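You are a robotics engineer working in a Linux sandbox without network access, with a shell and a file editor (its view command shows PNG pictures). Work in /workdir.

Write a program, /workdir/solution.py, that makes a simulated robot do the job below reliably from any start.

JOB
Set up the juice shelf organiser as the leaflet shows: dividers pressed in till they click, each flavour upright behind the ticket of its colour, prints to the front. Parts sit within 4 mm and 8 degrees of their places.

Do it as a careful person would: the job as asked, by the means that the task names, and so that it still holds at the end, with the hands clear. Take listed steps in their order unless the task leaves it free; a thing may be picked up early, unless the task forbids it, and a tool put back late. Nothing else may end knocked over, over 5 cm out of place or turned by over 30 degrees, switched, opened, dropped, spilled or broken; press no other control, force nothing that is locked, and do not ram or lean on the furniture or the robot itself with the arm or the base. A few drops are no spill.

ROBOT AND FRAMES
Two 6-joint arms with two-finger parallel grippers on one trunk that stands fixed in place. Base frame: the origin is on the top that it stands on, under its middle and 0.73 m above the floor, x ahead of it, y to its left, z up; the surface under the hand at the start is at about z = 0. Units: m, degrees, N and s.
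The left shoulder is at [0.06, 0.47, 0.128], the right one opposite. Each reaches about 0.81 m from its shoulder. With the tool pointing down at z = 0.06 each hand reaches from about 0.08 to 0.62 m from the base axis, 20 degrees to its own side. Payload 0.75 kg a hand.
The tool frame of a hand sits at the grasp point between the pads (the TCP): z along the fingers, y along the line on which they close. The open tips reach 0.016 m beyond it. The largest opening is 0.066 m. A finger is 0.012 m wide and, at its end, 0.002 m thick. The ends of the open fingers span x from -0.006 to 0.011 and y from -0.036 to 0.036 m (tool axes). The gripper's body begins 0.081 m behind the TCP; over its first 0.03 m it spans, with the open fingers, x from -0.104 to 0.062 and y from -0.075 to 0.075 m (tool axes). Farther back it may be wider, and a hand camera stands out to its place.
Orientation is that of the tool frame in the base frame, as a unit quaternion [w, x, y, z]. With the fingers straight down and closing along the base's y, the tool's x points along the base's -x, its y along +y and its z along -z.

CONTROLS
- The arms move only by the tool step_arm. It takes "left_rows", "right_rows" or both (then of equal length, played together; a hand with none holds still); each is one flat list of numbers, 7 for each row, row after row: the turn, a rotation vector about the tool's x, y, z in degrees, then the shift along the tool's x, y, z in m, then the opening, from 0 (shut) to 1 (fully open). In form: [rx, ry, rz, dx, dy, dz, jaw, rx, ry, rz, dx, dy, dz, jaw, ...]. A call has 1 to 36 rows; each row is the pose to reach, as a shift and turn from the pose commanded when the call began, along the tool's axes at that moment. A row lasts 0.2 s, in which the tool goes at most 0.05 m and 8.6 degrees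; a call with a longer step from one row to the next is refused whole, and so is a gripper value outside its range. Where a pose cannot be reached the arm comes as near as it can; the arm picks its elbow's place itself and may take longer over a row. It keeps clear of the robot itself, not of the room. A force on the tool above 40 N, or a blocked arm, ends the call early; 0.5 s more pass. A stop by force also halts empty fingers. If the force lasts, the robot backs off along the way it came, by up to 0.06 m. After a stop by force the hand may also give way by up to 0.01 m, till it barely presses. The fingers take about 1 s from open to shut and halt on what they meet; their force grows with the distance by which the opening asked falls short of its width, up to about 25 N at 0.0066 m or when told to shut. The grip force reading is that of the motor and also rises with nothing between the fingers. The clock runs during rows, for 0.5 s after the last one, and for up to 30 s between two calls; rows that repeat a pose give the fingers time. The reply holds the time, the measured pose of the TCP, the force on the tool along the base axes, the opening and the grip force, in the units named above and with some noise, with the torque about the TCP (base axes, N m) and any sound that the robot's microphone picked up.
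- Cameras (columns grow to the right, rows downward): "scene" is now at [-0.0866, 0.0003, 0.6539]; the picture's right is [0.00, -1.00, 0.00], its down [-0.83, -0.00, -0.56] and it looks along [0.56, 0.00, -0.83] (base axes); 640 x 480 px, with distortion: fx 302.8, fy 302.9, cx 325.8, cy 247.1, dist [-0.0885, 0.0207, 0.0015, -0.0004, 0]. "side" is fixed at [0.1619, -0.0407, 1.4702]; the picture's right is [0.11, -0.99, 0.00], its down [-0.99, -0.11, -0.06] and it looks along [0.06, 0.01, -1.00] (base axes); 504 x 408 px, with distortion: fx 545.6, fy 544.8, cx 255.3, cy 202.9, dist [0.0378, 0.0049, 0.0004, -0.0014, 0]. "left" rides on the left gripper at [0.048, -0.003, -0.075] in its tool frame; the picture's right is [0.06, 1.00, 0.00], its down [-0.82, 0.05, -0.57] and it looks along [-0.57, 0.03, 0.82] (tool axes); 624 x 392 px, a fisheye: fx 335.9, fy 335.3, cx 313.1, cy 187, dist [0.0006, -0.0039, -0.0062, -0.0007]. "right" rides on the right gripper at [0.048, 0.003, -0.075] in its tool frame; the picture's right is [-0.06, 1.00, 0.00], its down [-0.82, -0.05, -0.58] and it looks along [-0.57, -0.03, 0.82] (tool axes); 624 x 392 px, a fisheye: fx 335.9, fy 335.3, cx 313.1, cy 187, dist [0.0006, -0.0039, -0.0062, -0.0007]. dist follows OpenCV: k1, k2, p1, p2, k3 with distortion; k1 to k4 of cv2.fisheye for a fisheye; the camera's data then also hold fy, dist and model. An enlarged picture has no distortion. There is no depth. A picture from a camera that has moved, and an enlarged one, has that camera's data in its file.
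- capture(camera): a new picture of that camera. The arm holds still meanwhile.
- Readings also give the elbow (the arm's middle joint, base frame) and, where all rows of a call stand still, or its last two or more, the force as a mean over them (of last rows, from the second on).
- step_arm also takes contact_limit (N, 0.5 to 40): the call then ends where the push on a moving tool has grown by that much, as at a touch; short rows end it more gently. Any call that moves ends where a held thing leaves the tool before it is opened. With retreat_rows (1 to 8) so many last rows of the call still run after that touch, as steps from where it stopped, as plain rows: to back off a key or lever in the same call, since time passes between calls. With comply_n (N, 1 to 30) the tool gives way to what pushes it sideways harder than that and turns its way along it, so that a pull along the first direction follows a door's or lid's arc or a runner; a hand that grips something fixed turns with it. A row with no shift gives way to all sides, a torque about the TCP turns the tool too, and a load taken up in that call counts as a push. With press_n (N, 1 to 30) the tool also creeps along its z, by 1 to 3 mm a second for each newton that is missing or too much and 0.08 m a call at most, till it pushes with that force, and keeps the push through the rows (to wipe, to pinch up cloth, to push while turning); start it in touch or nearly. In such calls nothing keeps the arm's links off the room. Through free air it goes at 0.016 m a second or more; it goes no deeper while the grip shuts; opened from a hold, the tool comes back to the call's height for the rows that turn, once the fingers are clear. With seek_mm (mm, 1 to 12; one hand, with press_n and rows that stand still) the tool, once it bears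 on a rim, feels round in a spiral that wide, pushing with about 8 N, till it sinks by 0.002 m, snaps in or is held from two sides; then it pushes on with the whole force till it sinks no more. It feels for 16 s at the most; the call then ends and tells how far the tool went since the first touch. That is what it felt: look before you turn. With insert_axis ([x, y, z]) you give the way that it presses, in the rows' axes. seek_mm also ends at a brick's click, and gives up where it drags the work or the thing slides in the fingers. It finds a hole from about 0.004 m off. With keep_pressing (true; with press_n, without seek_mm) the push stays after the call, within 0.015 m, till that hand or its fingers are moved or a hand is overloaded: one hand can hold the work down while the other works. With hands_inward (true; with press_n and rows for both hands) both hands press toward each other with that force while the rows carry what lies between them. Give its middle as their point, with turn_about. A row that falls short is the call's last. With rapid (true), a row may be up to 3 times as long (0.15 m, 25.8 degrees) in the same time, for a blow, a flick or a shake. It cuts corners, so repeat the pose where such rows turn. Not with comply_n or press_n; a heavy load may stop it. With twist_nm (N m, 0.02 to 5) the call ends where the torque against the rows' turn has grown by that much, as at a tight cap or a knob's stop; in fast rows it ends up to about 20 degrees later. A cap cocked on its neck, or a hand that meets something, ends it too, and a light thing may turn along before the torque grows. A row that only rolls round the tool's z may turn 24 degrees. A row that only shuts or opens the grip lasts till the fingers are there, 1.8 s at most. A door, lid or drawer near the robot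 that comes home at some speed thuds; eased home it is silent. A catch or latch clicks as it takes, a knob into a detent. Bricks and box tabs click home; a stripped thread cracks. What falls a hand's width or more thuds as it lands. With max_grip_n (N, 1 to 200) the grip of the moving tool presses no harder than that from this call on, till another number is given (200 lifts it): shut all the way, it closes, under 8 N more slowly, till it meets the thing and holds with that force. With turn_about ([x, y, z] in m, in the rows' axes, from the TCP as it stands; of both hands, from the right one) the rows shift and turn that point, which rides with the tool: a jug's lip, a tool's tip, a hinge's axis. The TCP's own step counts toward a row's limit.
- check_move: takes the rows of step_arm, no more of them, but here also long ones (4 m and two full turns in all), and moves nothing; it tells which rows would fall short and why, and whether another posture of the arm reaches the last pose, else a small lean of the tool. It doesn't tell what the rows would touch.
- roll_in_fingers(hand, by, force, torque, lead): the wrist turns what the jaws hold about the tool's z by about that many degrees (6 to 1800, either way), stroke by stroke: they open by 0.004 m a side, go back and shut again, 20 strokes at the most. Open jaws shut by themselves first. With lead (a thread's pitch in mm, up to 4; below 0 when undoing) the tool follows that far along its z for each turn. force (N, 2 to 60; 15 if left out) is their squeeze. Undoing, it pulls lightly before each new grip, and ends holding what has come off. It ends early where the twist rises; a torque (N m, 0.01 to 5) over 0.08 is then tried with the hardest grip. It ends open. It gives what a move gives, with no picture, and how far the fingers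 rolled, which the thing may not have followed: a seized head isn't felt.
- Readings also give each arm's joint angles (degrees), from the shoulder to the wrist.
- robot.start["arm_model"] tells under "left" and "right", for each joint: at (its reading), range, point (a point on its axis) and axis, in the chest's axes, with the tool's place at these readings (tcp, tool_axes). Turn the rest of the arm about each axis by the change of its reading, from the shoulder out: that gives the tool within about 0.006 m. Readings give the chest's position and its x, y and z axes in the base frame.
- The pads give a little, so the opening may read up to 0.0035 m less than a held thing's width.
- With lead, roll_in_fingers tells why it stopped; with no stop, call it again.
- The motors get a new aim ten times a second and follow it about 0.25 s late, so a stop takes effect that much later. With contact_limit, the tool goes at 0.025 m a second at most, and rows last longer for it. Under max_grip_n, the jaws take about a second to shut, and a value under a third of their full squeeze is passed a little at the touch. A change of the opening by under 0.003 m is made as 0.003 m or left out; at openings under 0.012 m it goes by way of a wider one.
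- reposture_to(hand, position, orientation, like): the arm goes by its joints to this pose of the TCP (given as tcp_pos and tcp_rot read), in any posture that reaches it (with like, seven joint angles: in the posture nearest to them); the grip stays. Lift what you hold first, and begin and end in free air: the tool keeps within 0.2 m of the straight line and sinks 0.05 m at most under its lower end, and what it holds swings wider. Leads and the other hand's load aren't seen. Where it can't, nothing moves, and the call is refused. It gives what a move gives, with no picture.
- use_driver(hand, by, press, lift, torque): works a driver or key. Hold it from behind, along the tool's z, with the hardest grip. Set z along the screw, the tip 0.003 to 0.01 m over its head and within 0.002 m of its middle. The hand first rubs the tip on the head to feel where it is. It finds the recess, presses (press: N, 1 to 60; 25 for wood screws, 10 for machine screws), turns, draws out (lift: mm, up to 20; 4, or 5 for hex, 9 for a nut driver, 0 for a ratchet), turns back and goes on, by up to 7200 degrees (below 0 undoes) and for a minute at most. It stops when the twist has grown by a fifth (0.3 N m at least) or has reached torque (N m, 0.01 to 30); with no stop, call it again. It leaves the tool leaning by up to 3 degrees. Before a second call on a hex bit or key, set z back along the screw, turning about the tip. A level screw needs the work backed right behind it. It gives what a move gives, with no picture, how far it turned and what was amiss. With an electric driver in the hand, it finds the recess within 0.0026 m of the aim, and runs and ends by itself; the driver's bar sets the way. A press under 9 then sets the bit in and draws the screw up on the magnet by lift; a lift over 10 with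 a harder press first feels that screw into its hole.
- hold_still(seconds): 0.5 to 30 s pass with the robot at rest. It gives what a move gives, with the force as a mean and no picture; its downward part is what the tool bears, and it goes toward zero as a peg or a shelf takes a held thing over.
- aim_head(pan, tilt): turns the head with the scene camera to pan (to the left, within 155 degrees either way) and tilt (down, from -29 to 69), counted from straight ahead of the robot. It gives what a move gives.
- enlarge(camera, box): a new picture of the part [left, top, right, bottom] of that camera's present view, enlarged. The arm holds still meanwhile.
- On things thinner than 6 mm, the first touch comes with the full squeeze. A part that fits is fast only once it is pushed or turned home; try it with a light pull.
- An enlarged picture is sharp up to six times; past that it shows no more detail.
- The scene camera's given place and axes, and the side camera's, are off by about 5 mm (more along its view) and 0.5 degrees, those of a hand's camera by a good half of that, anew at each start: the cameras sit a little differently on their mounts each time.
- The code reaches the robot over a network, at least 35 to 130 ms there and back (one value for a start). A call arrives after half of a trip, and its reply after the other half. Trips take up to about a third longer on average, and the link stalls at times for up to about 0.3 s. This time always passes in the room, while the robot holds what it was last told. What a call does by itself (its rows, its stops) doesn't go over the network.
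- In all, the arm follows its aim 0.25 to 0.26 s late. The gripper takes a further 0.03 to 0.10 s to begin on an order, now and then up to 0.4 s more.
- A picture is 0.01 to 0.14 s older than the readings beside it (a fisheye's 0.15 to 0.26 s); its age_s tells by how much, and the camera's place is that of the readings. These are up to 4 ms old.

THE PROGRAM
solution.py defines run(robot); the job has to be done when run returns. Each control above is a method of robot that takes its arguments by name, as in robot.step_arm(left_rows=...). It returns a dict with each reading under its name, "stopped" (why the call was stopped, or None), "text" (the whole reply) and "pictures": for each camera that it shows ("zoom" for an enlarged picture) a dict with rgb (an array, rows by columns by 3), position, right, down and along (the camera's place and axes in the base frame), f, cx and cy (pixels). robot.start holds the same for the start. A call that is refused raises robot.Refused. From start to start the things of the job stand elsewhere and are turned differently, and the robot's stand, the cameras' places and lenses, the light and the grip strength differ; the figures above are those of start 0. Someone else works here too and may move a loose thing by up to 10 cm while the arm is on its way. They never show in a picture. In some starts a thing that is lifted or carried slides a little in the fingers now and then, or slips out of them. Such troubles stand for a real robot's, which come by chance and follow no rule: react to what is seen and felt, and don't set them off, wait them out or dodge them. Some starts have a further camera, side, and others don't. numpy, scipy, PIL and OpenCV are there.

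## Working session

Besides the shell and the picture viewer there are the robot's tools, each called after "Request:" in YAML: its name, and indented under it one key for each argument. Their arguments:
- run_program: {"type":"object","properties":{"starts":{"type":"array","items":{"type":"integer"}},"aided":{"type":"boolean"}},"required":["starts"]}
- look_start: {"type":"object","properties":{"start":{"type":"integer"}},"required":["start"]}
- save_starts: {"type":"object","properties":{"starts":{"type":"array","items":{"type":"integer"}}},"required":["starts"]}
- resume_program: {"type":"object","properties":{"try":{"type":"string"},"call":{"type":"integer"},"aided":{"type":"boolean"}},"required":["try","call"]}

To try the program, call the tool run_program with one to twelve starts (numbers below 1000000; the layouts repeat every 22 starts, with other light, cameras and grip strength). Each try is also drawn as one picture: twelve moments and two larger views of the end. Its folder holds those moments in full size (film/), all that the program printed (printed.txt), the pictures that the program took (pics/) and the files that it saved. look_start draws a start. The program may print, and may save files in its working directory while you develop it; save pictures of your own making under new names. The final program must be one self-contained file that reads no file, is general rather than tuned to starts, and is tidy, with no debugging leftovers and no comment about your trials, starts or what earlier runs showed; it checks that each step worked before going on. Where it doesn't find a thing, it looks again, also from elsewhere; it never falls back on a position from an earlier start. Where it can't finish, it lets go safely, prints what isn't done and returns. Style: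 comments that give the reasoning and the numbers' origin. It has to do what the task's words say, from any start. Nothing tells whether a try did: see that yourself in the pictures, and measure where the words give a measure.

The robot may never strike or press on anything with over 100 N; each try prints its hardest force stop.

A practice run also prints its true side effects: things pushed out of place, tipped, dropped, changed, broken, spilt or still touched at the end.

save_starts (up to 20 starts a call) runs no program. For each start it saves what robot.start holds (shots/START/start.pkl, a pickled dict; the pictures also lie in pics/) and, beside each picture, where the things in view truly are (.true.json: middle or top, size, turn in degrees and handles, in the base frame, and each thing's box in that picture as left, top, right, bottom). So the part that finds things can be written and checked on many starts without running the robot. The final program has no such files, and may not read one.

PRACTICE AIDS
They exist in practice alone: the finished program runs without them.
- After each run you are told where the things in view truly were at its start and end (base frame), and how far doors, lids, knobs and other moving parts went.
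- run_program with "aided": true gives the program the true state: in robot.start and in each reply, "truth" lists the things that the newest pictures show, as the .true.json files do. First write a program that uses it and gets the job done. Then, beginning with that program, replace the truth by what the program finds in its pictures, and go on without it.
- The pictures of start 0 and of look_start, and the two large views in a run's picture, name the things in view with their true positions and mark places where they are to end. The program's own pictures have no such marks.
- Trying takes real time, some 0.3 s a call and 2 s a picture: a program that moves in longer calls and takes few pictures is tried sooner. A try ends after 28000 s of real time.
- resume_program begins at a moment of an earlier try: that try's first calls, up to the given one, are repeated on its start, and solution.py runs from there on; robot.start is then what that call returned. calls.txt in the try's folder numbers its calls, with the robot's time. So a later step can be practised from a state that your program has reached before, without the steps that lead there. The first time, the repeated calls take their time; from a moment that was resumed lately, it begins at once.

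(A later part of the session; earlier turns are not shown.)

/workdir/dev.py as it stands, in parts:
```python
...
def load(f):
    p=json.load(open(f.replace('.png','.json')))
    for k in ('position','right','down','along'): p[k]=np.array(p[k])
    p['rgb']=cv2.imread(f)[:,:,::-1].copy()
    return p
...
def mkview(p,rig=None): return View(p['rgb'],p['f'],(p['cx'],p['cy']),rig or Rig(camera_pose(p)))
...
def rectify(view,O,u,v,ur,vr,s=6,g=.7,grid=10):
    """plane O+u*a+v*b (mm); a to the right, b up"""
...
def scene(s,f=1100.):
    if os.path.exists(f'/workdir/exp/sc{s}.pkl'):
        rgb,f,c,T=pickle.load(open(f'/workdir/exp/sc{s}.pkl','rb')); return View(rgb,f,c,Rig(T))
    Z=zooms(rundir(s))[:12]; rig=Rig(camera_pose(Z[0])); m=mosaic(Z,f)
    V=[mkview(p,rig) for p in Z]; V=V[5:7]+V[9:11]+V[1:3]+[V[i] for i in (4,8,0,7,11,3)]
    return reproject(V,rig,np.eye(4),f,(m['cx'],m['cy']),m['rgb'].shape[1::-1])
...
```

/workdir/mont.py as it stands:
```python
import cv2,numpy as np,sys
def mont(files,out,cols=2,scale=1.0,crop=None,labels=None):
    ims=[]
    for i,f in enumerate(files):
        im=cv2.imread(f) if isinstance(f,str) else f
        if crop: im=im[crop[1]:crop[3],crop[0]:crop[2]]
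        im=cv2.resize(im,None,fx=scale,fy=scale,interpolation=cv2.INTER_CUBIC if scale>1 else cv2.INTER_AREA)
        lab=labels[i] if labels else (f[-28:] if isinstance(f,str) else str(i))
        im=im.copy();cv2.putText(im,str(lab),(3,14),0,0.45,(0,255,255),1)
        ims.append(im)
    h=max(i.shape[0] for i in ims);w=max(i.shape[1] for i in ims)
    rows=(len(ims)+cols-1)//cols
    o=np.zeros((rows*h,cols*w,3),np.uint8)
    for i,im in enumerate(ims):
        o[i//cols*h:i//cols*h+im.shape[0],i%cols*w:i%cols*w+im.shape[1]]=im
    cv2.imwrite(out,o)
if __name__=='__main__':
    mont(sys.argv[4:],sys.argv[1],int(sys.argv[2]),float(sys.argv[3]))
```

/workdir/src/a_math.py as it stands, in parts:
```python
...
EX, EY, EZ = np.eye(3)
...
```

View /workdir/v/a.png

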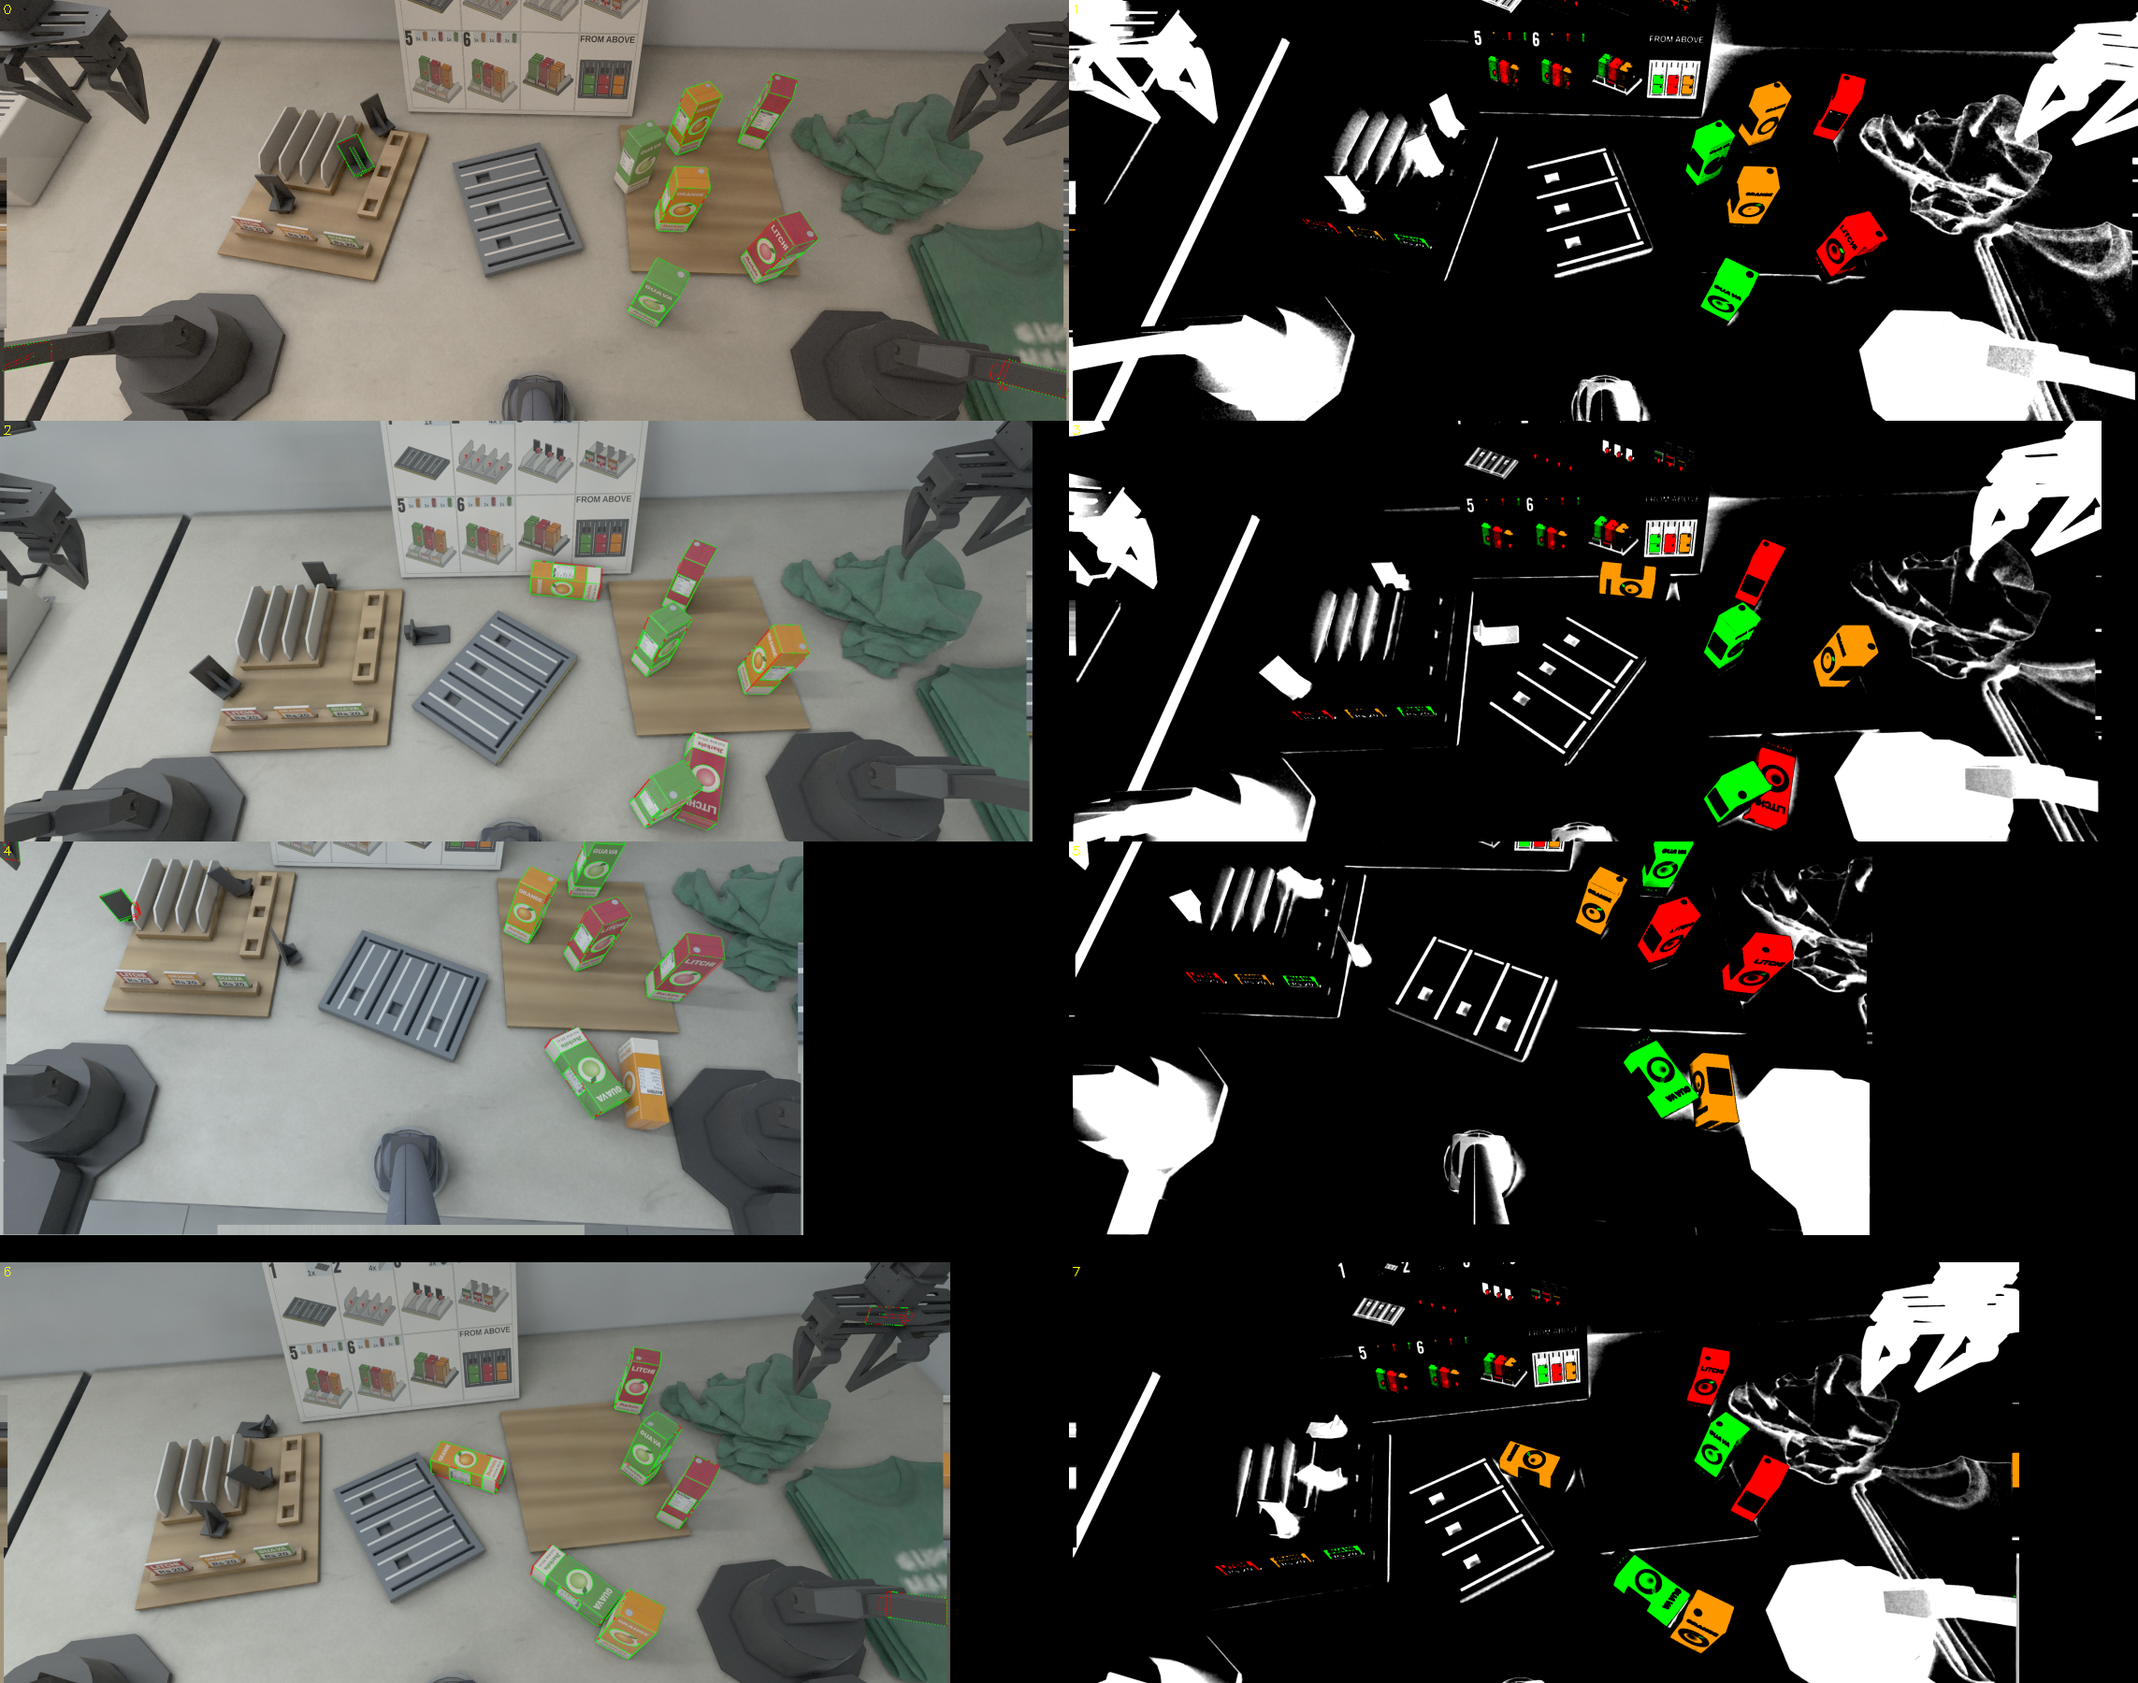

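```bash
cd /workdir && python3 - <<'E'
import pickle,numpy as np
np.set_printoptions(precision=3,suppress=True,linewidth=150)
st=pickle.load(open('shots/0/start.pkl','rb'))
for h in ('left','right'):
    m=st['arm_model'][h]
    for k,v in m.items(): print(h,k,np.array(v).round(3).tolist())
print([k for k in st])
print({k:v for k,v in st['pictures']['scene'].items() if k!='rgb'})
E
cat > exp/v6.py <<'E'
from dev import *
F=pickle.load(open('exp/flat.pkl','rb')); ims=[]
for s in (2,18):
    V=scene(s); V.rig.T=F[s][0]
    for z in (.02,.07):
        ims.append(rectify(V,(0.06,-.47,z),-EY,EX,(-200,200),(-160,160),s=1.6,grid=20,g=.5))
V=scene(4); V.rig.T=F[4][0]
ims.append(rectify(V,(0,0,0),-EY,EX,(-200,200),(-160,160),s=1.6,grid=20,g=.5))
p=load('shots/0/pics/000_side.png') if os.path.exists('shots/0/pics/000_side.png') else load('start0/pics/000_side.png')
ims.append(rectify(mkview(p),(0.06,-.47,.05),-EY,EX,(-200,200),(-220,100),s=1.6,grid=20,g=.5))
mont(ims,'v/a.png',3,1)
E
./py exp/v6.py
```

```text
left at [40.58, 7.53, 0.0, 82.81, 0.13, 90.4, 40.53]
left range [[-175.0, 175.0], [-104.0, 70.0], [0.0, 0.0], [2.0, 178.0], [-175.0, 175.0], [-105.0, 126.0], [-175.0, 175.0]]
left point [[0.06, 0.47, -0.048], [0.06, 0.47, 0.0], [0.06, 0.47, 0.0], [0.135, 0.406, 0.29], [0.287, 0.276, 0.288], [0.362, 0.211, 0.288], [0.361, 0.212, 0.183]]
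left axis [[0.0, 0.0, -1.0], [0.65, 0.76, 0.0], [0.0, 0.0, 0.0], [0.65, 0.76, 0.0], [-0.76, 0.65, 0.006], [0.65, 0.76, -0.002], [0.011, -0.007, 1.0]]Traceback (most recent call last):
  File "<stdin>", line 6, in <module>
numpy._core._exceptions._UFuncOutputCastingError: Cannot cast ufunc 'multiply' output from dtype('float64') to dtype('bool') with casting rule 'same_kind'
```

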